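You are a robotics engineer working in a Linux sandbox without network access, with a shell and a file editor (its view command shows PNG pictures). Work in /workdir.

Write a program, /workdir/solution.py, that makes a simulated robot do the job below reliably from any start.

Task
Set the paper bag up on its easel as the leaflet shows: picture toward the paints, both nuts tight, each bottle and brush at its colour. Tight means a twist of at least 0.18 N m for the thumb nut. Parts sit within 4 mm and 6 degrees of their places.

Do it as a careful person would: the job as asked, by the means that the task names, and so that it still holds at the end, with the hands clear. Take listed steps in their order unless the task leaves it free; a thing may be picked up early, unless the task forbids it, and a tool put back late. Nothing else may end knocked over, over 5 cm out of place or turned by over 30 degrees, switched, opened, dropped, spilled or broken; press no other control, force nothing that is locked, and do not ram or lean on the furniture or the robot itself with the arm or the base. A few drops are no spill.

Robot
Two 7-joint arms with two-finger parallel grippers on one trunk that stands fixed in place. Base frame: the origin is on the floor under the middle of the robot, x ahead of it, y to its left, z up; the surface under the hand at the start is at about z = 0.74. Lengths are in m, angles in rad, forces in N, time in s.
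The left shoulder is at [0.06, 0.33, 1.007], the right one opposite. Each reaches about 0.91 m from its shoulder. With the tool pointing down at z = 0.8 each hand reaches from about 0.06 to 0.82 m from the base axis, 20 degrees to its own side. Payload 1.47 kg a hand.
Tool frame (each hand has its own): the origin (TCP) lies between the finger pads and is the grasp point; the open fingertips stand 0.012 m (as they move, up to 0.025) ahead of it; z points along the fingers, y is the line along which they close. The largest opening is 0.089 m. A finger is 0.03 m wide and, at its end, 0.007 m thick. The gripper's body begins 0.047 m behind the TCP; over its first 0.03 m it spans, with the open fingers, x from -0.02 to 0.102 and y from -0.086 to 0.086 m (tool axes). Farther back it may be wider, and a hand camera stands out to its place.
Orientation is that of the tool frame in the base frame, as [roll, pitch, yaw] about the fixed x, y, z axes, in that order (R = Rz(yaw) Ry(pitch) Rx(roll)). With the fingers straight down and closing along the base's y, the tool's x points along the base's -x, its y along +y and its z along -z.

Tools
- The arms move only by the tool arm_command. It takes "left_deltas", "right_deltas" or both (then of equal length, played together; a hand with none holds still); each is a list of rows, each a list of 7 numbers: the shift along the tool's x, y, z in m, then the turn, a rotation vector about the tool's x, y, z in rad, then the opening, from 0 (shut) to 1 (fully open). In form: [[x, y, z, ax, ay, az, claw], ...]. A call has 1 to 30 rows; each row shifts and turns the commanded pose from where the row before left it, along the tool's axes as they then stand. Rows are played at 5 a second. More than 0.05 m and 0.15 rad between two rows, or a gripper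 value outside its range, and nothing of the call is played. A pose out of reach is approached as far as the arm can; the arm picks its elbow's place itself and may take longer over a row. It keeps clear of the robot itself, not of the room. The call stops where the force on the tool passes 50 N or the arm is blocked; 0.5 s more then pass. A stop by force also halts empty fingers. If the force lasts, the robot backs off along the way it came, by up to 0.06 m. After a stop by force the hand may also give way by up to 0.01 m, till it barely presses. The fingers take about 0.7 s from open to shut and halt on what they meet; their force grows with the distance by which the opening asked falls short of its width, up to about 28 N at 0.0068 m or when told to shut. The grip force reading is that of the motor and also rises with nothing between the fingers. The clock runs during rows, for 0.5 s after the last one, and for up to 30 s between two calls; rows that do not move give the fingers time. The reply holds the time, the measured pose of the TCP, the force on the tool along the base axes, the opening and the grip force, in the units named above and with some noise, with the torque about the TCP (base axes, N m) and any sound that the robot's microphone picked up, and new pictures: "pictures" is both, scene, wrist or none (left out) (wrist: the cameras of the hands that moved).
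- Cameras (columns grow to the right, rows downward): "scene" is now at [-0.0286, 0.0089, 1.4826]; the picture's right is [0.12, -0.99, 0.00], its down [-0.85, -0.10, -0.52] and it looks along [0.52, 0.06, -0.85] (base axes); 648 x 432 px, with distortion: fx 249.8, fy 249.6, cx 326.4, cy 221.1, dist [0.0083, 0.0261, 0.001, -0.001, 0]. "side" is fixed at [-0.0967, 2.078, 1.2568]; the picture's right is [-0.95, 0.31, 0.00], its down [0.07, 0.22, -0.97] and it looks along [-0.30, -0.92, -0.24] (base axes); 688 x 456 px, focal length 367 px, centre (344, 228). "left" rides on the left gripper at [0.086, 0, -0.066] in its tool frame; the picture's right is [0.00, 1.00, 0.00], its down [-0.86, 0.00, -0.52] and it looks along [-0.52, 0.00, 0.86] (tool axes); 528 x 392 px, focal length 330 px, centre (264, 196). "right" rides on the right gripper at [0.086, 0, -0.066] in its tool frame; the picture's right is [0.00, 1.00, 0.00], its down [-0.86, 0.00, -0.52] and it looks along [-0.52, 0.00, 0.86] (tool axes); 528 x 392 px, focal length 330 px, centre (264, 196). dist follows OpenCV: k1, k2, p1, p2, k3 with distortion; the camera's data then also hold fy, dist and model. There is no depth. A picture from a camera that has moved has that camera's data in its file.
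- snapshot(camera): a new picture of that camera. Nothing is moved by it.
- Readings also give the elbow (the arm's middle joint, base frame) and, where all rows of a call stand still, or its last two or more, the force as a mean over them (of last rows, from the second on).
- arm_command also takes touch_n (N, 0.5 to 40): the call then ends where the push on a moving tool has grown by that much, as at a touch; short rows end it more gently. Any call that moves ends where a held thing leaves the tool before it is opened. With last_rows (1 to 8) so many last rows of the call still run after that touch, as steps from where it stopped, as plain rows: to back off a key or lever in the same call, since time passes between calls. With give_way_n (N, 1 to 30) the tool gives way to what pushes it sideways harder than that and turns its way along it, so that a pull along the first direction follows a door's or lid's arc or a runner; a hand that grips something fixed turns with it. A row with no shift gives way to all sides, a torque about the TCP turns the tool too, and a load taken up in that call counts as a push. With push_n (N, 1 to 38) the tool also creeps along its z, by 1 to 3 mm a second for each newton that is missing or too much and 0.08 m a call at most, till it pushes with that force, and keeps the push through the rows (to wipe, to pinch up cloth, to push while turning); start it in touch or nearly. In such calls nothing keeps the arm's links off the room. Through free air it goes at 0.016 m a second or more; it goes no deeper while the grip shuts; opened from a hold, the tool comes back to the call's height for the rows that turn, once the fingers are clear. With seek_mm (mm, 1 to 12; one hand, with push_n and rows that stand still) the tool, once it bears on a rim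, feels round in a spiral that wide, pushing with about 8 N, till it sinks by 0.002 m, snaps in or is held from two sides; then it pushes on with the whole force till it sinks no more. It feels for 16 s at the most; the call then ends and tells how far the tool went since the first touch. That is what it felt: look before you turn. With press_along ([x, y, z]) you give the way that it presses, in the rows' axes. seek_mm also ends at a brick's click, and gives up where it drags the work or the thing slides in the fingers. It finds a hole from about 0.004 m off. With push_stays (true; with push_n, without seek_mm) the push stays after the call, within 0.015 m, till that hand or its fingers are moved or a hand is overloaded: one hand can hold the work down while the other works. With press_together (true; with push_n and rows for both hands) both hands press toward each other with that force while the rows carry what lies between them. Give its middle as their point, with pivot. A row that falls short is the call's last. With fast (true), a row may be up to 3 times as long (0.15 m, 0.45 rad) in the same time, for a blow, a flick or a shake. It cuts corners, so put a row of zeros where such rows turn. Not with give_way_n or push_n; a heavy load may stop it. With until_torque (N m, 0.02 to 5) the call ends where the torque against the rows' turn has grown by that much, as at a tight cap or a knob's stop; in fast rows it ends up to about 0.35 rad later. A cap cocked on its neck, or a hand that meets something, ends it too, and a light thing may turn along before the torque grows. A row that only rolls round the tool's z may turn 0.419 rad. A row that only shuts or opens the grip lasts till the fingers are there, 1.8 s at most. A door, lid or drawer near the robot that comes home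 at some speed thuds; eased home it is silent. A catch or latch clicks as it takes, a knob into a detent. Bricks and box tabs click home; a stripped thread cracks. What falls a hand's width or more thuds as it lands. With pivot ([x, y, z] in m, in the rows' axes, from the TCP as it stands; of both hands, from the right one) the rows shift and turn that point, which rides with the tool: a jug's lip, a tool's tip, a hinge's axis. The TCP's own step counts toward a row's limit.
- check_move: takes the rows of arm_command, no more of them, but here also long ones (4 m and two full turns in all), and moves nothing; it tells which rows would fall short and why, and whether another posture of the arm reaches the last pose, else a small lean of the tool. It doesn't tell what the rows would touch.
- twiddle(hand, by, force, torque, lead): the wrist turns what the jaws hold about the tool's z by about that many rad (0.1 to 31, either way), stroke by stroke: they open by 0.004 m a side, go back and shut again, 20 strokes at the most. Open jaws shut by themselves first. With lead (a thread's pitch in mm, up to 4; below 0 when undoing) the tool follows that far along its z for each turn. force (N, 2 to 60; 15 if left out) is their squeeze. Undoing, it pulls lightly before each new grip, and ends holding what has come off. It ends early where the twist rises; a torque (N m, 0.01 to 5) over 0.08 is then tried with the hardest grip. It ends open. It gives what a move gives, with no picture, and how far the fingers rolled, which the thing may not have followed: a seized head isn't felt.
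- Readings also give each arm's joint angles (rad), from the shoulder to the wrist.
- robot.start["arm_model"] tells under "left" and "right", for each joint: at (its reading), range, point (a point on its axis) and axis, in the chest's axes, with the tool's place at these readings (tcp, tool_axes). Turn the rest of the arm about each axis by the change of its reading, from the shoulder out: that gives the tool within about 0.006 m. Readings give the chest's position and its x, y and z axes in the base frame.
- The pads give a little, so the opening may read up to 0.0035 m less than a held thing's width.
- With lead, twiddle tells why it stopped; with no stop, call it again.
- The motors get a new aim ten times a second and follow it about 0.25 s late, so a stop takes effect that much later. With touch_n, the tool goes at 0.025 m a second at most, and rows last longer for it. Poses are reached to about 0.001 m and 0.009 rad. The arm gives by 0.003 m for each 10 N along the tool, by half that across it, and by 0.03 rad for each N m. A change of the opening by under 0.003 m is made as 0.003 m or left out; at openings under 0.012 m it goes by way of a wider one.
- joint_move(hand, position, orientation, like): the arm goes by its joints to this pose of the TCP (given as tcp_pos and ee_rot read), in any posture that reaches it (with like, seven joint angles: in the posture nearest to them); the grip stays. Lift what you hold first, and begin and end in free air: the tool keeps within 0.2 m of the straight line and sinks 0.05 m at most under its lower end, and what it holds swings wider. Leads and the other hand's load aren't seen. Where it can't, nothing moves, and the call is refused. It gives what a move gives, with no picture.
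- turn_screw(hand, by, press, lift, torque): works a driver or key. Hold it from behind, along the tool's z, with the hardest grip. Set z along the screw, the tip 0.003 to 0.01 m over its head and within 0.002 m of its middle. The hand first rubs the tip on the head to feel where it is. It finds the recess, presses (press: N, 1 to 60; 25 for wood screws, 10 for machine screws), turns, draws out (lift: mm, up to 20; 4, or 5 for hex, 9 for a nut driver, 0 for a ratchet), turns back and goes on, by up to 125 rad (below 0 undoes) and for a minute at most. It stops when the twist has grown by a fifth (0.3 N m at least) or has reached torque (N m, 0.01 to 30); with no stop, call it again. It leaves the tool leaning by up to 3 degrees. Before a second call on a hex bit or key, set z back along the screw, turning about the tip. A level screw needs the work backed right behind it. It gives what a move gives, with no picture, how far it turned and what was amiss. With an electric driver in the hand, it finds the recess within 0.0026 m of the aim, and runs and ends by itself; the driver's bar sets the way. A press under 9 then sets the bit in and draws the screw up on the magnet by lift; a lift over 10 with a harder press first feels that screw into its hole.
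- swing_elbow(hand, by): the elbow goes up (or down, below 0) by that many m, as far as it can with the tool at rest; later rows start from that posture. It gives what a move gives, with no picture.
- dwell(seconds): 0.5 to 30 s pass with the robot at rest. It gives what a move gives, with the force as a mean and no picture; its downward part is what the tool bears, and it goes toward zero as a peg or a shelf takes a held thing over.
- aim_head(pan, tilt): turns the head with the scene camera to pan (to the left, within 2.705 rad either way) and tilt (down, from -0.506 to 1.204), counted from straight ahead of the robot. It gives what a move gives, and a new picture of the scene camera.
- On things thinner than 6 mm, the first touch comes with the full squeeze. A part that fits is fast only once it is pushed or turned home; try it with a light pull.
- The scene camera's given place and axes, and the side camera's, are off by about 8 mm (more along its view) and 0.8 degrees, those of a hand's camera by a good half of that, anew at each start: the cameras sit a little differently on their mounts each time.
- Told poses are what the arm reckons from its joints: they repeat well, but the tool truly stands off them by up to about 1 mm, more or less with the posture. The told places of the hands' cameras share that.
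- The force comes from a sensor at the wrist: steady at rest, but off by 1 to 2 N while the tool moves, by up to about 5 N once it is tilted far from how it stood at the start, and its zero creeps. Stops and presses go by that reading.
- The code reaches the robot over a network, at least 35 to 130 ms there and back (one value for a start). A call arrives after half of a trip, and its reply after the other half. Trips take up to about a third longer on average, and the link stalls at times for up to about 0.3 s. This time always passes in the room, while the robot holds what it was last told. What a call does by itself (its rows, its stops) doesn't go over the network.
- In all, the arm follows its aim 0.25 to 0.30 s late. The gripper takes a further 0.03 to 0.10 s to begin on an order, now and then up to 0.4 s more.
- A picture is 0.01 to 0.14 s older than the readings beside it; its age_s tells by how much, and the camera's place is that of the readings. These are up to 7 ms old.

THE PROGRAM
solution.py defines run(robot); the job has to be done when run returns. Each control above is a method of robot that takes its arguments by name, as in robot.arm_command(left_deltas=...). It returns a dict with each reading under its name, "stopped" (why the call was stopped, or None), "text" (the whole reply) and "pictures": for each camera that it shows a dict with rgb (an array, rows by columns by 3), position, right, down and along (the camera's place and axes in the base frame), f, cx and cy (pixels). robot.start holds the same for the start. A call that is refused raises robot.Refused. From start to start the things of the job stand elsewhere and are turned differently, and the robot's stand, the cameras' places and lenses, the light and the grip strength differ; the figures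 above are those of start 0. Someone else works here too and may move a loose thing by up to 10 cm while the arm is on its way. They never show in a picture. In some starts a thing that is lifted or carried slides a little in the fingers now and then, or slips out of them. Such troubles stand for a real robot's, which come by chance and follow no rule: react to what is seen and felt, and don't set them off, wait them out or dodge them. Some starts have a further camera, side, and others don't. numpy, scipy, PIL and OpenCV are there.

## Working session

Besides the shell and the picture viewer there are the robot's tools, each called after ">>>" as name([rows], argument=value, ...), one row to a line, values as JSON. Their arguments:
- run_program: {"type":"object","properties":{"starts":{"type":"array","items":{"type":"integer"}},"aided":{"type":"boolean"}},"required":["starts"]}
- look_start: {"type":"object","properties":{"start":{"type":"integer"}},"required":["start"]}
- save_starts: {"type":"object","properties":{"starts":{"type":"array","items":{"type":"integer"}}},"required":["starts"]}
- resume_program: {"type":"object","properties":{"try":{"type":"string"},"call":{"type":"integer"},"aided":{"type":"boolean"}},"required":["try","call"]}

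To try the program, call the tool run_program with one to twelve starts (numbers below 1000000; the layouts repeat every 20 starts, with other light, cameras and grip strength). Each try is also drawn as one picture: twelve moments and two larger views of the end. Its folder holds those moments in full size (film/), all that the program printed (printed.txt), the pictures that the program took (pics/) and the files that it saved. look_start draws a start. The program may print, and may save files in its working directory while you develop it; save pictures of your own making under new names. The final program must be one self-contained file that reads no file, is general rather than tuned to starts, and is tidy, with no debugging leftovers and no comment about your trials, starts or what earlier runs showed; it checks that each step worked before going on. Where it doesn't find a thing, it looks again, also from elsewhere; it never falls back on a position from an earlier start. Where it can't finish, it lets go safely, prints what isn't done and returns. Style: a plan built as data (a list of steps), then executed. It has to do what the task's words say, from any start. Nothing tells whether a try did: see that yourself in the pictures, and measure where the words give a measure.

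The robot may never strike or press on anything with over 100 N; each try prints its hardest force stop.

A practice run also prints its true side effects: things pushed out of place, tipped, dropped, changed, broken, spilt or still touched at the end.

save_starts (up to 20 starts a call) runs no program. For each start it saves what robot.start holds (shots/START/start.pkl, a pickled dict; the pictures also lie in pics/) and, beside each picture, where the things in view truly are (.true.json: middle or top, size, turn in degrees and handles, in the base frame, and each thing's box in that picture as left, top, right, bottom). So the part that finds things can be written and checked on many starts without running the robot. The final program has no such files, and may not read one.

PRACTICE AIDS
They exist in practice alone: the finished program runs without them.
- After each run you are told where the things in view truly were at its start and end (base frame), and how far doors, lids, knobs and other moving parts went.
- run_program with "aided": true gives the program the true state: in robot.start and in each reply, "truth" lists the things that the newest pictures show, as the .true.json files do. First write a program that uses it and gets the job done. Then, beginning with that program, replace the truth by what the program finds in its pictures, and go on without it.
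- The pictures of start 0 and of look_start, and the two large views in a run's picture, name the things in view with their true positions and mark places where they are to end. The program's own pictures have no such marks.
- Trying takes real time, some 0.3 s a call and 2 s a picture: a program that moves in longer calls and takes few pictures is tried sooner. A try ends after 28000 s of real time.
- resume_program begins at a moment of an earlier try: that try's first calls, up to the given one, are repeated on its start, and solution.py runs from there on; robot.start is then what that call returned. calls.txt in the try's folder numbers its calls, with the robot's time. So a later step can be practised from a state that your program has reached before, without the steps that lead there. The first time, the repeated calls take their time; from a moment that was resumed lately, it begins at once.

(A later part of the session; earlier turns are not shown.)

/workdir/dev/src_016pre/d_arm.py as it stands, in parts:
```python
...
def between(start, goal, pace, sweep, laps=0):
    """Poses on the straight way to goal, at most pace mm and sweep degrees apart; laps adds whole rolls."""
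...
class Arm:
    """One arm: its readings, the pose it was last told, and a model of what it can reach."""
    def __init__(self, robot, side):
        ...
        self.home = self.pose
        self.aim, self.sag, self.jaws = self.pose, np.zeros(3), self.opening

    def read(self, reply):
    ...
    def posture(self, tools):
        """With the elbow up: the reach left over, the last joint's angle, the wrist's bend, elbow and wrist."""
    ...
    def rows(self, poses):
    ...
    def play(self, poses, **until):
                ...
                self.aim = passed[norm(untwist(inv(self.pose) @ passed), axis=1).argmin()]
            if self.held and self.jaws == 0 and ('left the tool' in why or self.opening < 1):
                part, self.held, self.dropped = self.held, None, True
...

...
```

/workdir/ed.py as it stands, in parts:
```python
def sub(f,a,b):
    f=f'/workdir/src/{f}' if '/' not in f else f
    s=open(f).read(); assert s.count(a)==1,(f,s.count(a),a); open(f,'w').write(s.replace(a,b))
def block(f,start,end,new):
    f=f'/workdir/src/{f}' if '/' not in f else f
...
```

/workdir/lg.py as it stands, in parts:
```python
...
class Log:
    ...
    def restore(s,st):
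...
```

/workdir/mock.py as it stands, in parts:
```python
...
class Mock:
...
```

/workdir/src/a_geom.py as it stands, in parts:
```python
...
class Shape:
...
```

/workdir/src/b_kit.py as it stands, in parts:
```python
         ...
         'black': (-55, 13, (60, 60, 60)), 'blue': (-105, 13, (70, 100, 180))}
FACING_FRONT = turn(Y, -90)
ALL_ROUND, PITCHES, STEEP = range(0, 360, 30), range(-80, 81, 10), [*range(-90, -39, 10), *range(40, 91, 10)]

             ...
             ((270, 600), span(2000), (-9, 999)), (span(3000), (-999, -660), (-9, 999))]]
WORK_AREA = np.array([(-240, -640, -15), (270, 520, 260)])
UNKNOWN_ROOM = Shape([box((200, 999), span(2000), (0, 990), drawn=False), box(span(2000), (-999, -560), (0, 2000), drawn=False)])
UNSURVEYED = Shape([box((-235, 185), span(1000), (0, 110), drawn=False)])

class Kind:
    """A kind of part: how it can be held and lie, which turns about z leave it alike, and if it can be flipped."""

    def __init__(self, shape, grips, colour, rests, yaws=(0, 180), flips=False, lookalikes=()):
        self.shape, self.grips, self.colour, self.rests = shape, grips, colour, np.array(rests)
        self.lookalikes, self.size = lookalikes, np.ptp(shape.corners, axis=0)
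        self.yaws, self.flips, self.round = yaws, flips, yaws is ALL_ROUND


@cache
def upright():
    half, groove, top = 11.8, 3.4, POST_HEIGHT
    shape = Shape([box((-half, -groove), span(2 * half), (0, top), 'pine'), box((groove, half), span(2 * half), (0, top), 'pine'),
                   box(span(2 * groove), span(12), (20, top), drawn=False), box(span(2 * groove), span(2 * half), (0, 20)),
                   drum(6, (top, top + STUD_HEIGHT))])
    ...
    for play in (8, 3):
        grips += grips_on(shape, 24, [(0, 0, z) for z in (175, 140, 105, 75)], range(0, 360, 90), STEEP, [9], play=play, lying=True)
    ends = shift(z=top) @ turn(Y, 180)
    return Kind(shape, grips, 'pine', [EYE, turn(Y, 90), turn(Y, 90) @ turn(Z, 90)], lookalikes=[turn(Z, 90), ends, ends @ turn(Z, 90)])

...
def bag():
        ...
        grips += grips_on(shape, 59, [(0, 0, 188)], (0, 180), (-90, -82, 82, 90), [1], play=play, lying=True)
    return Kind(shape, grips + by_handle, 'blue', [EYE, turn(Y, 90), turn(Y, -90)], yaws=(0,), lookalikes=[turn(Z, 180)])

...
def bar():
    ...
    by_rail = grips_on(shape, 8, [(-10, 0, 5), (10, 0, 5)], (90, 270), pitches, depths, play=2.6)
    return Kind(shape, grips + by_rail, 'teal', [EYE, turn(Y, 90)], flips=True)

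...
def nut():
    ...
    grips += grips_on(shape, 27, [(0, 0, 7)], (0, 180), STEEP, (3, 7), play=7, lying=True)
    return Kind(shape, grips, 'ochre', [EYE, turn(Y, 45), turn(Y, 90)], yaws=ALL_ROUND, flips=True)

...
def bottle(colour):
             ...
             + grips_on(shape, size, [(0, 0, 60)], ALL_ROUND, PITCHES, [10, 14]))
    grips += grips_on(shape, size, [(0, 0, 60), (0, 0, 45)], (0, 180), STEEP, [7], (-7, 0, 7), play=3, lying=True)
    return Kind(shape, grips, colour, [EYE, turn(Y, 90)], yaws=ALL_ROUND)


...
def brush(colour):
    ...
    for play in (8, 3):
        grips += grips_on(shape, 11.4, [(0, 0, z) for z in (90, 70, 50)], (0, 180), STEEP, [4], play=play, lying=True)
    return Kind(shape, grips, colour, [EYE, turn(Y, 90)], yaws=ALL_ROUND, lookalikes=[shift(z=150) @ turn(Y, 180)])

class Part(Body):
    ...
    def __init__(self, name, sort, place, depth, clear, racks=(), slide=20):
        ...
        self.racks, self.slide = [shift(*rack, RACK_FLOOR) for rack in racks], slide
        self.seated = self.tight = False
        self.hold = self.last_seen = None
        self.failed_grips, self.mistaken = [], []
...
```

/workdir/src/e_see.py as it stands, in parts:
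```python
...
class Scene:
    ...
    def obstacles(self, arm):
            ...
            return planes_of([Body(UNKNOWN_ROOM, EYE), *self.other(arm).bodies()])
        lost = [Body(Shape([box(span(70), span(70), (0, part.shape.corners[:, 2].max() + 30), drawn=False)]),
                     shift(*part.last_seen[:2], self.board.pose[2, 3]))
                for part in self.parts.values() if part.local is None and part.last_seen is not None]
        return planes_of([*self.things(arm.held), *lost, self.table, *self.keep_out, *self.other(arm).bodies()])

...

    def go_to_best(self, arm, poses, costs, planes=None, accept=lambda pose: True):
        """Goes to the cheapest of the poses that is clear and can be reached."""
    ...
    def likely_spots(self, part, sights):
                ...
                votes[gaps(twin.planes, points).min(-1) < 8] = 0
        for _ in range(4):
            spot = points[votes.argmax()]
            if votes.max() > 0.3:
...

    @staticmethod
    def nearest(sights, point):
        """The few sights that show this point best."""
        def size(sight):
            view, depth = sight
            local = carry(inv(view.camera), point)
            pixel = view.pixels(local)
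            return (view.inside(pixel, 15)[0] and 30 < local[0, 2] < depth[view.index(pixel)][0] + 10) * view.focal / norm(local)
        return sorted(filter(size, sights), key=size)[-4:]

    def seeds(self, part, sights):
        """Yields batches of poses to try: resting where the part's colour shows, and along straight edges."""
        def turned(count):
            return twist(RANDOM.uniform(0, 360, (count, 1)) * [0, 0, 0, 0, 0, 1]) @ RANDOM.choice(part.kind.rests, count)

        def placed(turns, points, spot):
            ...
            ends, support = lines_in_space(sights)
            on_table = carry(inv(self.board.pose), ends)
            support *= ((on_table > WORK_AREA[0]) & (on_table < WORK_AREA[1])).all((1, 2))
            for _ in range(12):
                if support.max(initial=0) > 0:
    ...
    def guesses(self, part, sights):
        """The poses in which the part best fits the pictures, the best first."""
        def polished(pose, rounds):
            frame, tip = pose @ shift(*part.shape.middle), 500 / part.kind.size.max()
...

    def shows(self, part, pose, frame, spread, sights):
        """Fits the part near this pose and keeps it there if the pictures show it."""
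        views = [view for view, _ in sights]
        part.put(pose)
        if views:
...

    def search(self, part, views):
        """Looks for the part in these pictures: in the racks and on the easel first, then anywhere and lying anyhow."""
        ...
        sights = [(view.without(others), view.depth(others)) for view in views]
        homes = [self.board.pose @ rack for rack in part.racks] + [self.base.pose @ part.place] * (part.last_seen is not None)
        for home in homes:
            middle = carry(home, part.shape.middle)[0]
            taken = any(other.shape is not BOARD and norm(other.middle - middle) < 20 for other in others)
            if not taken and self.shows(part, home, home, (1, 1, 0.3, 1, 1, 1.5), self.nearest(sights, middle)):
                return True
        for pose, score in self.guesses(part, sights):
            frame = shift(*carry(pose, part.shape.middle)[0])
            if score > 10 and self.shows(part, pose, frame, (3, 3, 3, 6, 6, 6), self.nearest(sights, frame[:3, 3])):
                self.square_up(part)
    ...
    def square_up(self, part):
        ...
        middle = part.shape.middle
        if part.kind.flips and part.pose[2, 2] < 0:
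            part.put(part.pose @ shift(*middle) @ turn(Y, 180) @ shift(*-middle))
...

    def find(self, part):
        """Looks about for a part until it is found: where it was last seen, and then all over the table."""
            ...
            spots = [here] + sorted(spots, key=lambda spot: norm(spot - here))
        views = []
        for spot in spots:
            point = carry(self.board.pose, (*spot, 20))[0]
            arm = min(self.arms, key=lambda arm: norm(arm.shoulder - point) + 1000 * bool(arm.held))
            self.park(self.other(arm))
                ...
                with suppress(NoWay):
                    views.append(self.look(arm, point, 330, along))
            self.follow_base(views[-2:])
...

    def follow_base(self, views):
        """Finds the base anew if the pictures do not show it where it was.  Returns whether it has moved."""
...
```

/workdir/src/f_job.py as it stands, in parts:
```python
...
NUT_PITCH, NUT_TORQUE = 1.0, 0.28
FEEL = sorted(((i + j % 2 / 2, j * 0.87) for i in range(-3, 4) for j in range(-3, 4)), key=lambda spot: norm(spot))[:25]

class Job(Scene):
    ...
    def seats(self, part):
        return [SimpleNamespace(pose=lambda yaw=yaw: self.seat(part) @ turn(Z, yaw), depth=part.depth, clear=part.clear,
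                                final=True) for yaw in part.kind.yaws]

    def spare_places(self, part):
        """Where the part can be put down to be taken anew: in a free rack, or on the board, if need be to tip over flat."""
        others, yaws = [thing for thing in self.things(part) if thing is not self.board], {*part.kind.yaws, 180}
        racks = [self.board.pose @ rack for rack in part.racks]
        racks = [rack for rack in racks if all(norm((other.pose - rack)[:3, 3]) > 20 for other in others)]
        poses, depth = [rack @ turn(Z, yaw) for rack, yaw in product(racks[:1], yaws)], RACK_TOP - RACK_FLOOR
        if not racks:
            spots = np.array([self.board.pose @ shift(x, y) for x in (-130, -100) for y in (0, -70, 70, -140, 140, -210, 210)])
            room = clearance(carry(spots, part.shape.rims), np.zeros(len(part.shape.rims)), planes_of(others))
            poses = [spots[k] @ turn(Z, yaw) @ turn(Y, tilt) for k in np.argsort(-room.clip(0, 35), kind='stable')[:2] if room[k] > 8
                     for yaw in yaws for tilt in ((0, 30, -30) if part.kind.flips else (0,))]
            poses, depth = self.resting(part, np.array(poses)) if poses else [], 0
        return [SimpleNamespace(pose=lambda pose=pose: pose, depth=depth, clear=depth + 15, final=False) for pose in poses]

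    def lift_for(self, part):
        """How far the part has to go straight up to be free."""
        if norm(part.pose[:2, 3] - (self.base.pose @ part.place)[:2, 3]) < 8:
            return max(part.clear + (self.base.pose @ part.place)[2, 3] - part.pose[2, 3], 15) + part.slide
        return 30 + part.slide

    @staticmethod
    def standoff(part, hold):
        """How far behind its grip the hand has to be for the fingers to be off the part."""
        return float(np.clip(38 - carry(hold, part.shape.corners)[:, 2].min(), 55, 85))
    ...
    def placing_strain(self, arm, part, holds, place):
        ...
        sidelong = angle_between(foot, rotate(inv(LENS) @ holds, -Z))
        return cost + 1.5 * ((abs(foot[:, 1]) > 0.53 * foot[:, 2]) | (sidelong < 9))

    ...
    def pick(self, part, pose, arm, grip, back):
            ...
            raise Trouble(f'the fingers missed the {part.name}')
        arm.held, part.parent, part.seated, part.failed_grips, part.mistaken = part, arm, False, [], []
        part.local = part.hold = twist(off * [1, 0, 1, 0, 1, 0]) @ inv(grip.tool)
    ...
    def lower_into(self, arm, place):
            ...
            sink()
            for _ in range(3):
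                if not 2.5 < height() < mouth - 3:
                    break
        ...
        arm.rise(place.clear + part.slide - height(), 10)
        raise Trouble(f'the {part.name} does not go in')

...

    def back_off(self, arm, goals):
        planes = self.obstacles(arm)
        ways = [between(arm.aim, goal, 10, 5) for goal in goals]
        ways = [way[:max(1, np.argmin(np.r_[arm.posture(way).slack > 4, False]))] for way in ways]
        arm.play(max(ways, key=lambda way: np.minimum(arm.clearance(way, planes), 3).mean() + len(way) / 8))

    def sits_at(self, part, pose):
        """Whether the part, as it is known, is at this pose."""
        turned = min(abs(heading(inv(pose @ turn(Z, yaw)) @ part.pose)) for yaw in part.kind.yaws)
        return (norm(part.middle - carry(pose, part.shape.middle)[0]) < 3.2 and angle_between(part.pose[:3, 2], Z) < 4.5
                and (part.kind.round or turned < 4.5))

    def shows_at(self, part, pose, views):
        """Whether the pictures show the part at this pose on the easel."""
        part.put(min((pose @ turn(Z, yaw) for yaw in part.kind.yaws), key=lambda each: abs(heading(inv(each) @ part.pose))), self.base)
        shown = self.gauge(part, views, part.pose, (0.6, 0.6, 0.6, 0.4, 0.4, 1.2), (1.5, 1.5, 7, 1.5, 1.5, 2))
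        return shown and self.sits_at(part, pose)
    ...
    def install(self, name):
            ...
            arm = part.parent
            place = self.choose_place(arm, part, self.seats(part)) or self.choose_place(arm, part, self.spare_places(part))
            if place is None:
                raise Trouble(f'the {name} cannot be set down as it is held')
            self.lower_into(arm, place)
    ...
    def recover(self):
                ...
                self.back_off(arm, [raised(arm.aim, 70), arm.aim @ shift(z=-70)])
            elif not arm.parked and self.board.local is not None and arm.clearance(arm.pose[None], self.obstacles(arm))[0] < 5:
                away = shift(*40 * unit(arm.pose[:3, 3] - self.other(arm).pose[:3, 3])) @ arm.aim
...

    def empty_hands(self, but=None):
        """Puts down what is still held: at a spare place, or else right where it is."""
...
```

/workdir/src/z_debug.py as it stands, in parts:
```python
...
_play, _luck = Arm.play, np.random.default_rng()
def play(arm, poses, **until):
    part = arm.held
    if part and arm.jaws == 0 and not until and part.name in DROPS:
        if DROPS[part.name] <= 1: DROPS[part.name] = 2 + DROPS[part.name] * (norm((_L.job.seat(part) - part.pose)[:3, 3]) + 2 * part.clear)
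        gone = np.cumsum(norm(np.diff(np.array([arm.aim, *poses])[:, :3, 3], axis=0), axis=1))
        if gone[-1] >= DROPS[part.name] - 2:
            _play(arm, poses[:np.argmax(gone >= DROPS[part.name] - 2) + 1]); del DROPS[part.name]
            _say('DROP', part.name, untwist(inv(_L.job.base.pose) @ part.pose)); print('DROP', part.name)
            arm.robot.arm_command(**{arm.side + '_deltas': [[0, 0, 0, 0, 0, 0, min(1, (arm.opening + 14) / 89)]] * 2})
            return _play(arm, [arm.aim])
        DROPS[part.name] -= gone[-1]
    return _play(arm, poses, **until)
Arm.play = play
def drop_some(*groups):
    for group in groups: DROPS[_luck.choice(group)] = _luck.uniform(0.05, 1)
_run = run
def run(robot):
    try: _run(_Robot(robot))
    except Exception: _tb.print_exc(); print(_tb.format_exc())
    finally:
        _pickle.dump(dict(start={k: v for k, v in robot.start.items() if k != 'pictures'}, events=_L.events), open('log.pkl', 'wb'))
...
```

```bash
cd /workdir && cat > /tmp/e5.py <<'EOF'
from ed import *
# ---- kit
block(B,"class Kind:","@cache\ndef upright",'''class Kind:
    """A kind of part and the ways to hold it.

    rests: how it may come to lie; spares: how it may be put down; yaws: the turns about z that leave it alike;
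    flips: whether it has no top; lookalikes: the turns after which it looks much the same without being so.
    """

    def __init__(self, shape, grips, colour, rests, spares, yaws=(0, 180), flips=False, lookalikes=()):
        self.shape, self.grips, self.colour, self.rests, self.spares = shape, grips, colour, np.array(rests), spares
        self.yaws, self.flips, self.round, self.lookalikes = yaws, flips, yaws is ALL_ROUND, lookalikes
        self.size = np.ptp(shape.corners, axis=0)


''')
sub(B,"FACING_FRONT = turn(Y, -90)\n","FACING_FRONT, LYING, TIPPING = turn(Y, -90), turn(Y, 90), [EYE, turn(Y, 30), turn(Y, -30)]\n")
sub(B,"[(0, 0, z) for z in (175, 140, 105, 75)]","[(0, 0, z) for z in range(175, 0, -31)]")
sub(B,"""    ends = shift(z=top) @ turn(Y, 180)
    return Kind(shape, grips, 'pine', [EYE, turn(Y, 90), turn(Y, 90) @ turn(Z, 90)], lookalikes""","""    ends, lying = shift(z=top) @ turn(Y, 180), [LYING @ turn(Z, roll) for roll in range(0, 360, 90)]
    return Kind(shape, grips, 'pine', [EYE, *lying[:2]], lying, lookalikes""")
sub(B,"return Kind(shape, grips + by_handle, 'blue', [EYE, turn(Y, 90), turn(Y, -90)], yaws=(0,)","lying = [LYING, FACING_FRONT]\n    return Kind(shape, grips + by_handle, 'blue', [EYE, *lying], lying, yaws=(0,)")
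sub(B,"'teal', [EYE, turn(Y, 90)], flips=True)","'teal', [EYE, LYING], TIPPING, flips=True)")
sub(B,"[EYE, turn(Y, 45), turn(Y, 90)], yaws=ALL_ROUND, flips=True)","[EYE, turn(Y, 45), LYING], TIPPING, yaws=ALL_ROUND, flips=True)")
sub(B,"[(0, 0, 60), (0, 0, 45)], (0, 180), STEEP, [7], (-7, 0, 7)","[(0, 0, z) for z in (60, 45, 30, 15)], (0, 180), STEEP, [7], (-7, 0, 7)")
sub(B,"return Kind(shape, grips, colour, [EYE, turn(Y, 90)], yaws=ALL_ROUND)\n","return Kind(shape, grips, colour, [EYE, LYING], [EYE, LYING], yaws=ALL_ROUND)\n")
sub(B,"for z in (90, 70, 50)], (0, 180), STEEP","for z in range(110, 0, -20)], (0, 180), STEEP")
sub(B,"[EYE, turn(Y, 90)], yaws=ALL_ROUND, lookalikes","[EYE, LYING], [LYING], yaws=ALL_ROUND, lookalikes")
sub(B,"self.seated = self.tight = False\n        self.hold","self.seated = self.tight = self.jammed = False\n        self.hold")
sub(B,"self.seated = self.tight = False\n        self.put(None)","self.seated = self.tight = self.jammed = False\n        self.put(None)")
sub(B,"WORK_AREA = np.array([(-240, -640, -15), (270, 520, 260)])\n","WORK_AREA = Shape([box((-240, 185), (-640, 500), (-15, 260), drawn=False), box((185, 300), (-640, 500), (-15, 45), drawn=False)])\n")
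# ---- arm
sub(D,"self.aim, self.sag, self.jaws = self.pose, np.zeros(3), self.opening","self.aim, self.sag, self.jaws, self.grasp = self.pose, np.zeros(3), self.opening, 0")
sub(D,"('left the tool' in why or self.opening < 1)","('left the tool' in why or self.opening < max(self.grasp - 4, 1))")
# ---- scene
block(E,"        lost = [Body(Shape([box(span(70)","        return planes_of([*self.things(arm.held)","""        lost = [Body(Shape([box(span(size + 40), span(size + 40), (0, size + 40), drawn=False)]),
                     shift(*part.last_seen[:2], self.board.pose[2, 3]))
                for part in self.parts.values() if part.local is None and part.last_seen is not None for size in [part.kind.size[2]]]
""")
block(E,"    @staticmethod\n    def nearest","    def seeds(self",'''    @staticmethod
    def nearest(sights, points):
        """The few sights that show these points best."""
        def size(sight):
            view, depth = sight
            local = carry(inv(view.camera), points)
            pixels = view.pixels(local)
            shown = view.inside(pixels) & (local[:, 2] > 30) & (local[:, 2] < depth[view.index(pixels)] + 4)
            return (shown / norm(local, axis=1)).sum()
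        return sorted(filter(size, sights), key=size)[-4:]

    def in_work_area(self, points):
        return gaps(Body(WORK_AREA, self.board.pose).planes, points).min(-1) < 0

''')
sub(E,"""            on_table = carry(inv(self.board.pose), ends)
            support *= ((on_table > WORK_AREA[0]) & (on_table < WORK_AREA[1])).all((1, 2))
""","""            support *= self.in_work_area(ends).all(1)
""")
block(E,"        def polished(pose, rounds):","    def shows(self",'''        size = part.kind.size
        spread = np.r_[3 + size / 15, 700 / np.maximum(np.roll(size, 1), np.roll(size, 2)).clip(50, None)]
        slides = twist(np.linspace(-0.5, 0.5, 41)[:, None] * np.r_[size * (size == size.max()), 0, 0, 0])

        def best_of(poses):
            scores = match(part.shape, poses, sights, rough=True) - 1e5 * ~self.in_work_area(carry(poses, part.shape.middle)[:, 0])
            return poses[scores.argmax()], scores.max()

        def polished(pose):
            return climb(part.shape, pose, pose @ shift(*part.shape.middle), spread,
                         self.nearest(sights, carry(pose, part.shape.rims)) or sights, 10)

        starts = sorted(map(best_of, self.seeds(part, sights)), key=lambda guess: -guess[1])[:6]
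        for pose, score in sorted((polished(pose) for pose, _ in starts), key=lambda guess: -guess[1])[:3]:
            rivals = [polished(best_of(pose @ alike @ slides)[0]) for alike in (EYE, *part.kind.lookalikes)]
            yield max([(pose, score), *rivals], key=lambda guess: guess[1])

''')
sub(E,"        views = [view for view, _ in sights]\n        part.put(pose)","        views = [view for view, _ in self.nearest(sights, carry(pose, part.shape.rims))]\n        part.put(pose)")
sub(E,"(1, 1, 0.3, 1, 1, 1.5), self.nearest(sights, middle)):","(1, 1, 0.3, 1, 1, 1.5), sights):")
block(E,"            if score > 10 and self.shows(","    @staticmethod\n    def lay_down","""            if score > part.kind.size.max() / 2 and self.shows(part, pose, frame, (3, 3, 3, 6, 6, 6), sights):
                self.square_up(part)
                gap = gaps(planes_of([self.table, *others]), carry(part.pose, part.shape.rims)).min()
                if abs(gap) < 6 and all(norm(part.middle - spot) > 8 for spot in part.mistaken):
                    rested = self.resting(part, part.pose[None])[0]
                    self.lay_down(part, rested if abs(rested[2, 3] - part.pose[2, 3]) < 3 else part.pose)
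                    return True
                part.put(None)
        return False

""")
sub(E,"if part.kind.flips and part.pose[2, 2] < 0:","if part.kind.flips and part.pose[2, 2] < -0.45:")
sub(E,"""        views = []
        for spot in spots:""","""        views = []
        for arm in self.arms:
            self.get_clear(arm)
        for spot in spots:""")
sub(E,"views.append(self.look(arm, point, 330, along))","views.append(self.look(arm, point, 310 + part.kind.size[2] / 2, along))")
sub(E,"    def go_to_best(self",'''    def back_off(self, arm, goals):
        """Goes straight toward that one of the goals to which the way is clearest."""
        planes = self.obstacles(arm)
        ways = [between(arm.aim, goal, 10, 5) for goal in goals]
        ways = [way[:max(1, np.argmin(np.r_[arm.posture(way).slack > 4, False]))] for way in ways]
        arm.play(max(ways, key=lambda way: np.minimum(arm.clearance(way, planes), 3).mean() + len(way) / 8))

    def get_clear(self, arm):
        """Draws the hand off whatever it touches, and out of the space in which a lost part may stand."""
        room = arm.clearance(arm.pose[None], self.obstacles(arm))[0]
        if room < 5:
            length = 40 - min(room, 0)
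            away = shift(*40 * unit(arm.pose[:3, 3] - self.other(arm).pose[:3, 3])) @ arm.aim
            self.back_off(arm, [raised(arm.aim, length), arm.aim @ shift(z=-length), away])

    def go_to_best(self''')
# ---- job
block(F,"    def back_off(self, arm, goals):","    def sits_at(self","")
block(F,"            elif not arm.parked and self.board.local is not None and arm.clearance","    def empty_hands","""            if not arm.parked and self.board.local is not None:
                self.get_clear(arm)

""")
block(F,"    def spare_places(self, part):","    def lift_for(self",'''    def spare_places(self, part):
        """Where the part can be put down to be taken anew: in a free rack, or in the open on the board."""
        def place(pose, depth, cost):
            return SimpleNamespace(pose=lambda: pose, depth=depth, clear=depth + 15, final=False, cost=cost)

        others = [thing for thing in self.things(part) if thing is not self.board]
        racks = [self.board.pose @ rack for rack in part.racks if part.kind is bag() or not part.jammed]
        places = [place(rack @ turn(Z, yaw), RACK_TOP - RACK_FLOOR, 0) for rack, yaw in product(racks, (0, 180))
                  if all(norm((other.pose - rack)[:3, 3]) > 20 for other in others)]
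        spots = np.array([self.board.pose @ shift(x, y) for x in (-130, -105) for y in range(-280, 281, 70)])
        rims, planes = part.shape.rims[::3], planes_of(others)
        for yaw, rest in product(ALL_ROUND, part.kind.spares):
            poses = spots @ turn(Z, yaw) @ rest @ shift(*-part.shape.middle)
            points = carry(poses, rims)
            points[..., 2] += self.board.pose[2, 3] - points[..., 2].min(1, keepdims=True)
            room = np.minimum(clearance(points, np.zeros(len(rims)), planes), carry(inv(self.board.pose), points)[..., 0].min(1) + 200)
            room *= norm(untwist(inv(part.pose) @ poses), axis=1) > 50
            best = np.argmax(room.clip(0, 35) - norm(spots[:, :2, 3] - self.base.pose[:2, 3], axis=1) / 100)
            if room[best] > 8:
                places.append(place(self.resting(part, poses[best][None])[0], 0, 2 * (rest[2, 2] < 1) + 10 * (part.kind is bag())))
        return places

''')
sub(F,"                                final=True) for yaw","                                final=True, cost=0) for yaw")
sub(F,"        return cost + 1.5 * ((abs(foot","        return cost + place.cost + 1.5 * ((abs(foot")
sub(F,"arm.held, part.parent, part.seated, part.failed_grips, part.mistaken = part, arm, False, [], []","arm.held, arm.grasp = part, arm.opening\n        part.parent, part.seated, part.failed_grips, part.mistaken = arm, False, [], []")
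sub(F,"key=lambda spot: norm(spot))[:25]","key=norm)[:13]")
sub(F,"        raise Trouble(f'the {part.name} does not go in')","        part.jammed = True\n        raise Trouble(f'the {part.name} does not go in')")
sub(F,"            place = self.choose_place(arm, part, self.seats(part)) or self.choose_place(arm, part, self.spare_places(part))","""            place = not part.jammed and self.choose_place(arm, part, self.seats(part))
            place = place or self.choose_place(arm, part, self.spare_places(part))""")
sub(F,"            if place is None:\n                raise Trouble(f'the {name} cannot be set down","            if not place:\n                raise Trouble(f'the {name} cannot be set down")
sub(F,"for _ in range(3):\n            if part.local is None:","for _ in range(4):\n            if part.local is None:")
# ---- debug
block(Z_,"def play(arm, poses, **until):","_run = run\n",'''def play(arm, poses, **until):
    part = arm.held
    if _L.t > TIME_CAP: raise RuntimeError('time cap')
    if part and arm.jaws == 0 and not until and DROPS.get(part.name):
        k = DROPS[part.name][0]
        if k < min(len(poses), 28) or len(poses) > 28:
            k = min(k, 27); DROPS[part.name].pop(0); some = np.array(poses[:k + 2]); rows = arm.rows(some)
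            for row in rows[k:]: row[6] = min(1, (arm.opening + 8) / 89)
            arm.read(arm.robot.arm_command(**{arm.side + '_deltas': rows})); arm.aim = some[-1]
            _say('DROP', part.name, k, untwist(inv(_L.job.base.pose) @ part.pose)); print('DROP', part.name)
            arm.held, arm.dropped = None, True; part.lose(); raise Trouble('dropped')
        DROPS[part.name][0] -= len(poses)
    return _play(arm, poses, **until)
Arm.play = play
TIME_CAP = 1500
def drop_some(*groups):
    for group in groups: DROPS.setdefault(_luck.choice(group), []).append(int(_luck.integers(4, 22)))
def only(*words):
    PLAN[:] = SURVEY + [step(s.title, s.action, *s.arguments, after='find the parts') for s in LEAFLET if any(w in s.title for w in words)] + PLAN[-1:]
''')
EOF
PYTHONPATH=. python /tmp/e5.py
(python t27.py 0 016_start124:26,29,31,42,44 016_start129:26,28 016_start126:* > /tmp/a.txt 2>&1 & python t27.py 0 016_start131:18,20,23,50,60,62 016_start125:339,341,378,421 > /tmp/b.txt 2>&1; wait); cat /tmp/a.txt /tmp/b.txt
cat > t28.py <<'EOF'
"""grip feasibility after an offline search: run:photo"""
from t27 import *
from mock import desc
for a in sys.argv[1:]:
    run,n=a.split(':'); L=Log(run); L.name=run
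    e=[e for e in L.vis if e[2]=='search' and e[1]>52 and e[3][1][1][-1][1]==int(n)][0]; p,views,ok=one(L,e); j=L.job
    if not ok: continue
    print('   at',untwist(inv(j.base.pose)@p.pose).round(),'base',j.base.pose[:2,3].round())
    for f in (j.seats,j.spare_places):
        t=time.process_time(); pl=f(p); c=j.choose_grip(p,pl); print('   ',f.__name__,len(pl),(desc(c[1],c[0]@c[2].tool),carry(c[2].tool,[0,0,fingertip(c[2].width)])[0].round()) if c else None,f'{time.process_time()-t:.1f}s')
EOF
python t28.py 016_start124:44 016_start131:23 016_start131:50 016_start125:341
```

```text
016_start124 [25, 26] left upright [0.6 2.1 0. ] tilt 1/0 7s
016_start124 [28, 29] left upright [-4.3 20.1 -2.1] tilt 102/78 6s
016_start124 [30, 31] left upright [ 0.3  0.3 -2.7] tilt 78/78 7s
016_start124 [41, 42] bag NOT FOUND (visible) 7s
016_start124 [43, 44] bag [-0.7 -0.3  0.6] tilt 90/90 5s
016_start129 [25, 26] left upright [-0.4  0.6  0. ] tilt 0/0 6s
016_start129 [25, 26, 27, 28] left upright [-0.5  0.9  0. ] tilt 0/0 13s
016_start126 [55, 56] left nut [-0.  -0.5 -3.1] tilt 0/180 3s
016_start126 [98, 99] green bottle [ 0.7 -0.1 -0.1] tilt 0/0 4s
016_start131 [17, 18] right upright [ 0.1  0.3 -0. ] tilt 0/0 7s
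016_start131 [19, 20] right upright [-1.3 -0.8 -0. ] tilt 0/0 8s
016_start131 [22, 23] right upright [-0.   0.8 -0.1] tilt 107/107 6s
016_start131 [49, 50] blue brush [-2.1  0.7 -0.3] tilt 91/90 8s
016_start131 [59, 60] right upright [-0.2  1.  -0.2] tilt 107/107 6s
016_start131 [61, 62] right upright [-0.7  0.8 -0.5] tilt 107/107 6s
016_start125 [338, 339] black brush NOT FOUND (visible) 10s
016_start125 [338, 339, 340, 341] black brush [ 0.2  1.3 -0. ] tilt 0/0 13s
016_start125 [377, 378] left upright [0.3 1.4 0.8] tilt 91/91 7s
016_start125 [420, 421] left nut [-0.3  0.2  0.8] tilt 88/90 2s
016_start124 [43, 44] bag [-0.7 -0.3  0.6] tilt 90/90 6s
   at [ -0.  66.  33.  53. -78.  54.] base [ 528. -104.]
    seats 1 None 0.0s
    spare_places 2 ('r tilt 0 cam [0.4 0.9 0. ] slack 307 roll -52 bend 33', array([ -1.,   0., 188.])) 0.1s
016_start131 [22, 23] right upright [-0.   0.8 -0.1] tilt 107/107 6s
   at [ -9.  60.  66.  -5. 107.   8.] base [479. -53.]
    seats 2 None 0.2s
    spare_places 19 ('l tilt 17 cam [ 0.9  0.1 -0.3] slack 117 roll 37 bend 68', array([ 9., -0., 20.])) 0.2s
016_start131 [49, 50] blue brush [-2.7  1.3 -0.3] tilt 90/90 8s
   at [  62. -138.    6.   34.   86.  -34.] base [477. -54.]
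    seats 12 None 0.3s
    spare_places 16 ('r tilt 0 cam [ 0.7 -0.7 -0. ] slack 210 roll 56 bend 37', array([ 4., -0., 30.])) 0.1s
016_start125 [338, 339, 340, 341] black brush [ 0.2  1.3 -0. ] tilt 0/0 12s
   at [ -16. -163.   -0.   -0.    0.   -0.] base [578.  47.]
    seats 12 ('r tilt 0 cam [-0.9  0.5  0. ] slack 166 roll -127 bend 53', array([ 0.,  0., 96.])) 0.4s
    spare_places 14 ('r tilt 0 cam [-0.5  0.9  0. ] slack 169 roll -97 bend 50', array([ 0.,  0., 81.])) 0.3s
```

```bash
cd /workdir && cat > /tmp/e6.py <<'EOF'
from ed import *
block(E,"                gap = gaps(planes_of([self.table, *others])","                    return True\n                part.put(None)","""                gap = gaps(planes_of([self.table, *others]), carry(part.pose, part.shape.edges[:, :3])).min()
                if abs(gap) < 6 and all(norm(part.middle - spot) > 8 for spot in part.mistaken):
                    self.lay_down(part, raised(part.pose, -gap * (gap < 3)))
""")
block(E,"    def find(self, part):","    def follow_base(self",'''    def look_twice(self, point, distance, aside):
        """Pictures of a point from above and from both sides, with the nearer hand."""
        arm, views = min(self.arms, key=lambda arm: norm(arm.shoulder - point) + 1000 * bool(arm.held)), []
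        self.park(self.other(arm))
        for along in (0.15 * X - Z + 0.4 * aside, 0.15 * X - Z - 0.4 * aside):
            with suppress(NoWay):
                views.append(self.look(arm, point, distance, along))
        return views

    def find(self, part):
        """Looks about for a part until it is found: where it was last seen, and then all over the table."""
        spots = [(x, y) for y in (0, -280, 280, -500) for x in (-100, 100)]
        if part.last_seen is not None:
            here = carry(inv(self.board.pose), part.last_seen)[0, :2]
            spots = [here] + sorted(spots, key=lambda spot: norm(spot - here))
        views, distance = [], 310 + part.kind.size[2] / 2
        for arm in self.arms:
            self.get_clear(arm)
        for spot in spots:
            aside = rotate(turn(Z, RANDOM.uniform(40, 140)), X)
            views += self.look_twice(carry(self.board.pose, (*spot, 20))[0], distance, aside)
            self.follow_base(views[-2:])
            if self.search(part, views[-6:]) and part.kind.lookalikes and not self.at_home(part):
                views += self.look_twice(part.middle, distance - 80, rotate(turn(Z, 90), aside))
                self.search(part, views[-4:])
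            if part.local is not None:
                return
        part.mistaken = []
        raise Trouble(f'the {part.name} is nowhere to be seen')

''')
sub(E,"""        homes = [self.board.pose @ rack for rack in part.racks] + [self.base.pose @ part.place] * (part.last_seen is not None)
        for home in homes:""","""        part.put(None)
        for home in self.homes(part):""")
sub(E,"    def search(self, part, views):",'''    def homes(self, part):
        """The poses in which a rack or the easel would hold the part."""
        return [self.board.pose @ rack for rack in part.racks] + [self.base.pose @ part.place] * (part.last_seen is not None)

    def at_home(self, part):
        return any(norm(untwist(inv(home) @ part.pose)) < 8 for home in self.homes(part))

    def search(self, part, views):''')
sub(E,"            if score > part.kind","            if score > part.kind")
sub(E,"        for pose, score in self.guesses(part, sights):","        for pose, score in self.guesses(part, sights) if sights else []:")
EOF
PYTHONPATH=. python /tmp/e6.py
f=$(find runs/016_start126 -name dbg.txt); awk -F'[][ ]+' '$2>600 && $2<700' $f | cut -c1-200 | grep -v TEXT
```

```text
[ 603.9 #317]      stop: stopped in row 4 (left hand): the torque grew by the amount asked; the commanded pose is now the measured one [0.3 1.5 0.2] [-0.13  0.1  -0.18]
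[ 612.5 #321]      stop: stopped in row 16 (left hand): the torque grew by the amount asked; the commanded pose is now the measured one [0.9 1.  0.1] [-0.14  0.1  -0.01]
[ 615.6 #324]    gauge -> True left nut [68] [ 34.6  70.9 204.5  -1.3   0.7  -0.5] err [-0.3 -2.4 -6.6] true tilt 180 yaw 152.0 share 0.69 cpu 0.5
[ 626.2 #330]    gauge -> True left nut [69, 70] [ 34.5  73.3 207.7  -1.4   1.2   1.5] err [-0.4  0.1 -3.4] true tilt 180 yaw 152.0 share 0.71 cpu 1.0
[ 626.2 #330]   confirm -> False left nut cpu 1.6
[ 626.2 #330]   !! tighten the left nut is not down on the bar
[ 626.2 #330]  tighten left nut
[ 626.2 #330]   choose_stroke -> left tilt 0 cam [-0.3  1.   0. ] slack 68 roll 130 bend 76 sweep 180 cpu 0.5
[ 636.8 #334]   gauge -> True left nut [71] [ 34.7  73.3 207.6  -1.3   1.1   1.5] err [-0.2 -0.1 -3.5] true tilt 180 yaw 152.0 share 0.67 cpu 0.1
[ 643.8 #338]      stop: stopped in row 4 (left hand): the torque grew by the amount asked; the commanded pose is now the measured one [1.3 1.8 0.1] [-0.23  0.18 -0.21]
[ 653.0 #342]      stop: stopped in row 18 (left hand): the torque grew by the amount asked; the commanded pose is now the measured one [ 0.8  1.7 -0.5] [-0.21  0.1  -0.02]
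[ 656.0 #345]    gauge -> True left nut [72] [ 34.5  71.5 205.2  -1.3   1.2  -3.1] err [-0.3 -1.8 -5.9] true tilt 180 yaw 150.0 share 0.71 cpu 0.5
[ 666.4 #351]    gauge -> True left nut [73, 74] [ 34.5  73.7 207.6   0.3   0.6   2.5] err [-0.4  0.3 -3.5] true tilt 180 yaw 150.0 share 0.73 cpu 1.0
[ 666.4 #351]   confirm -> False left nut cpu 1.7
[ 666.4 #351]   !! tighten the left nut is not down on the bar
[ 666.4 #351]  tighten left nut
[ 666.4 #351]   choose_stroke -> left tilt 0 cam [-0.3  1.   0. ] slack 68 roll 130 bend 76 sweep 180 cpu 0.5
[ 677.3 #355]   gauge -> True left nut [75] [ 34.7  73.9 207.8   0.3   0.6   2.5] err [-0.2  0.3 -3.3] true tilt 180 yaw 150.0 share 0.76 cpu 0.1
[ 683.7 #359]      stop: stopped in row 2 (left hand): the torque grew by the amount asked; the commanded pose is now the measured one [0.4 1.4 0.3] [-0.18  0.06 -0.28]
[ 693.0 #363]      stop: stopped in row 18 (left hand): the torque grew by the amount asked; the commanded pose is now the measured one [ 1.2  1.4 -0.2] [-0.18  0.11  0.  ]
[ 696.1 #366]    gauge -> True left nut [76] [ 34.9  73.5 211.3   0.1   0.   -0. ] err [ 0.2 -0.   0.2] true tilt 180 yaw 150.0 share 0.56 cpu 0.6
[ 696.1 #366]   confirm -> True left nut cpu 0.6
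[ 696.1 #366]  tighten right nut
[ 696.1 #366]   choose_grip -> True right nut final True cpu 0.4
[ 696.1 #366]   pick right nut right tilt 0 cam [-0.5 -0.9  0. ] slack 381 roll 114 bend 26 at [0. 0. 4.]
```

```bash
cd /workdir && cat > t29.py <<'EOF'
from lg import *
L=Log('016_start126'); ims=[]
for n in (68,69,70,71):
    v=L.view(n); j=L.restore(L.photos[n][5]); p=j.parts['left nut']; c=j.base.pose@shift(35,73.5,218)
    px=v.project(c[None,:3,3])[0].astype(int); im=v.rgb[max(px[1]-45,0):px[1]+45,max(px[0]-45,0):px[0]+45,::-1]; ims.append(cv2.resize(im,(360,360),interpolation=cv2.INTER_CUBIC))
mont(ims,4,'v/a.png',labels=['']*4)
for n in range(300,324):
    e=L.calls[n]; r=e[4]
    if e[2]=='arm_command': print(n,len(e[3]['left_deltas']),e[3].get('until_torque'),round(r['left_opening']*1000,1),np.array(r['left_ft_torque']),np.array(r['left_tcp_pos'])*1000,np.degrees(r['left_ee_rot']).round(1))
EOF
python t29.py
```

```text
300 1 None 26.0 [-0.19  0.02  0.  ] [613.   69.9 987.6] [179.7   0.1 104.8]
301 24 0.16 26.0 [-0.22  0.1   0.  ] [613.4  70.2 987.2] [179.8  -0.1 -75. ]
302 14 None 37.3 [-0.16  0.06  0.  ] [613.3  69.6 987.8] [-180.    -0.2  104.9]
303 1 None 37.3 [-0.15  0.08  0.  ] [613.3  69.7 987.8] [-180.    -0.2  104.9]
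304 1 None 26.0 [-0.12  0.02  0.  ] [613.2  69.9 987.9] [179.6   0.4 104.9]
305 24 0.16 26.0 [-0.18  0.15  0.01] [613.   69.6 987.4] [179.9  -0.2 -74.6]
306 14 None 37.3 [-0.15  0.08 -0.01] [613.5  68.3 988. ] [179.9   0.1 105.3]
307 1 None 37.3 [-0.18  0.05  0.  ] [612.5  70.2 987.3] [179.9   0.1 104.7]
308 1 None 26.0 [-0.19  0.08  0.01] [612.5  70.2 987.1] [179.9   0.1 104.8]
309 24 0.16 26.0 [-0.14  0.04  0.  ] [612.7  69.8 987.5] [-179.9   -0.1  -75. ]
310 14 None 37.3 [-0.1   0.01 -0.01] [613.   70.  987.6] [-179.9    0.1  104.7]
311 1 None 37.3 [-0.12 -0.01  0.  ] [613.   69.1 987.7] [-179.9    0.1  105.2]
312 1 None 26.0 [-0.13  0.03  0.  ] [613.1  69.3 987.7] [-179.9    0.1  105.2]
313 24 0.16 26.0 [-0.17  0.1   0.06] [613.2  69.8 987.2] [180.    0.1 -74.7]
314 14 None 37.3 [-0.23  0.11 -0.01] [612.5  68.4 988.3] [-179.9   -0.1  105.1]
315 1 None 37.3 [-0.18  0.04 -0.02] [613.4  69.9 987.4] [179.6   0.  105. ]
316 1 None 26.0 [-0.12  0.06  0.01] [613.3  69.9 986.4] [179.6   0.  105.1]
317 24 0.16 26.0 [-0.13  0.1  -0.18] [613.3  70.2 986.3] [179.6   0.1  86.6]
318 5 None 37.3 [-0.11  0.08  0.  ] [613.6  69.5 987.6] [-179.8    0.   105.2]
319 1 None 37.3 [-0.13  0.06  0.  ] [613.6  69.6 987.1] [179.6   0.1 105.2]
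320 1 None 28.1 [-0.14  0.09 -0.01] [613.8  69.3 986.9] [179.7   0.1 105.2]
321 30 0.28 26.0 [-0.14  0.1  -0.01] [613.1  70.  986.7] [179.8  -0.3  83.9]
322 1 None 40.5 [-0.16  0.07 -0.01] [613.1  70.  986.7] [179.8  -0.3  83.9]
323 5 None 40.5 [-0.19  0.11 -0.01] [ 613.    69.9 1026.7] [179.7  -0.3  83.9]
```

View /workdir/v/a.png

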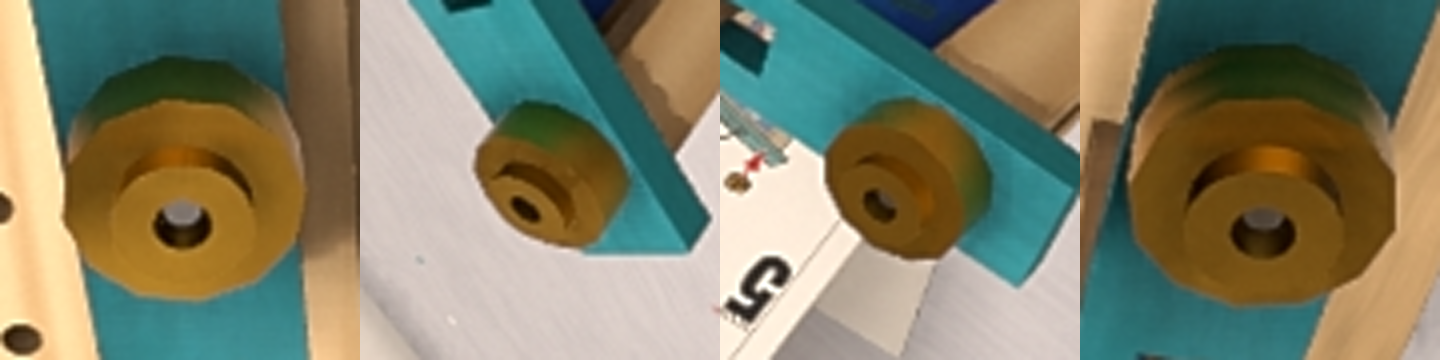

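```bash
cd /workdir && cat > t30.py <<'EOF'
from lg import *
L=Log('016_start126'); vs=[L.view(n) for n in (69,70,71,73,74,75)]; j=L.restore(L.photos[75][5]); p=j.parts['left nut']
res=[]
for d,h,D in product((14,15,16),(3,4,5),(26.8,27.6)):
    sh=Shape([drum(D,(h,14),'ochre'),drum(d,(0,h),'ochre')],[loop(ring(6.7,12),z,f) for z,f in ((0,-Z),(14,Z))])
    p.shape=sh; p.put(j.base.pose@shift(35,73.5,225)@turn(Y,180),j.base)
    for v in vs: v.local=EYE
    adjust(vs,[j.base,j.parts['bar'],p],{p:(p.pose,(1,1,1,.5,.5,.1))},j.things(),dict.fromkeys(vs,VIEW_PLAY))
    res.append((round(agreement(p,vs,j.things())[0],3),d,h,D,untwist(inv(j.base.pose)@p.pose)[:3].round(1)))
for r in sorted(res,key=lambda r:-r[0])[:6]: print(r)
EOF
python t30.py
```

```text
(np.float64(0.809), 16, 4, 27.6, array([ 35.1,  73.7, 225.4]))
(np.float64(0.759), 16, 5, 27.6, array([ 35. ,  73.7, 225.8]))
(np.float64(0.748), 15, 4, 27.6, array([ 35. ,  73.7, 225.4]))
(np.float64(0.743), 16, 4, 26.8, array([ 35. ,  73.7, 225.4]))
(np.float64(0.707), 15, 4, 26.8, array([ 34.7,  73.8, 225.5]))
(np.float64(0.7), 14, 4, 27.6, array([ 35.1,  73.7, 225.4]))
```

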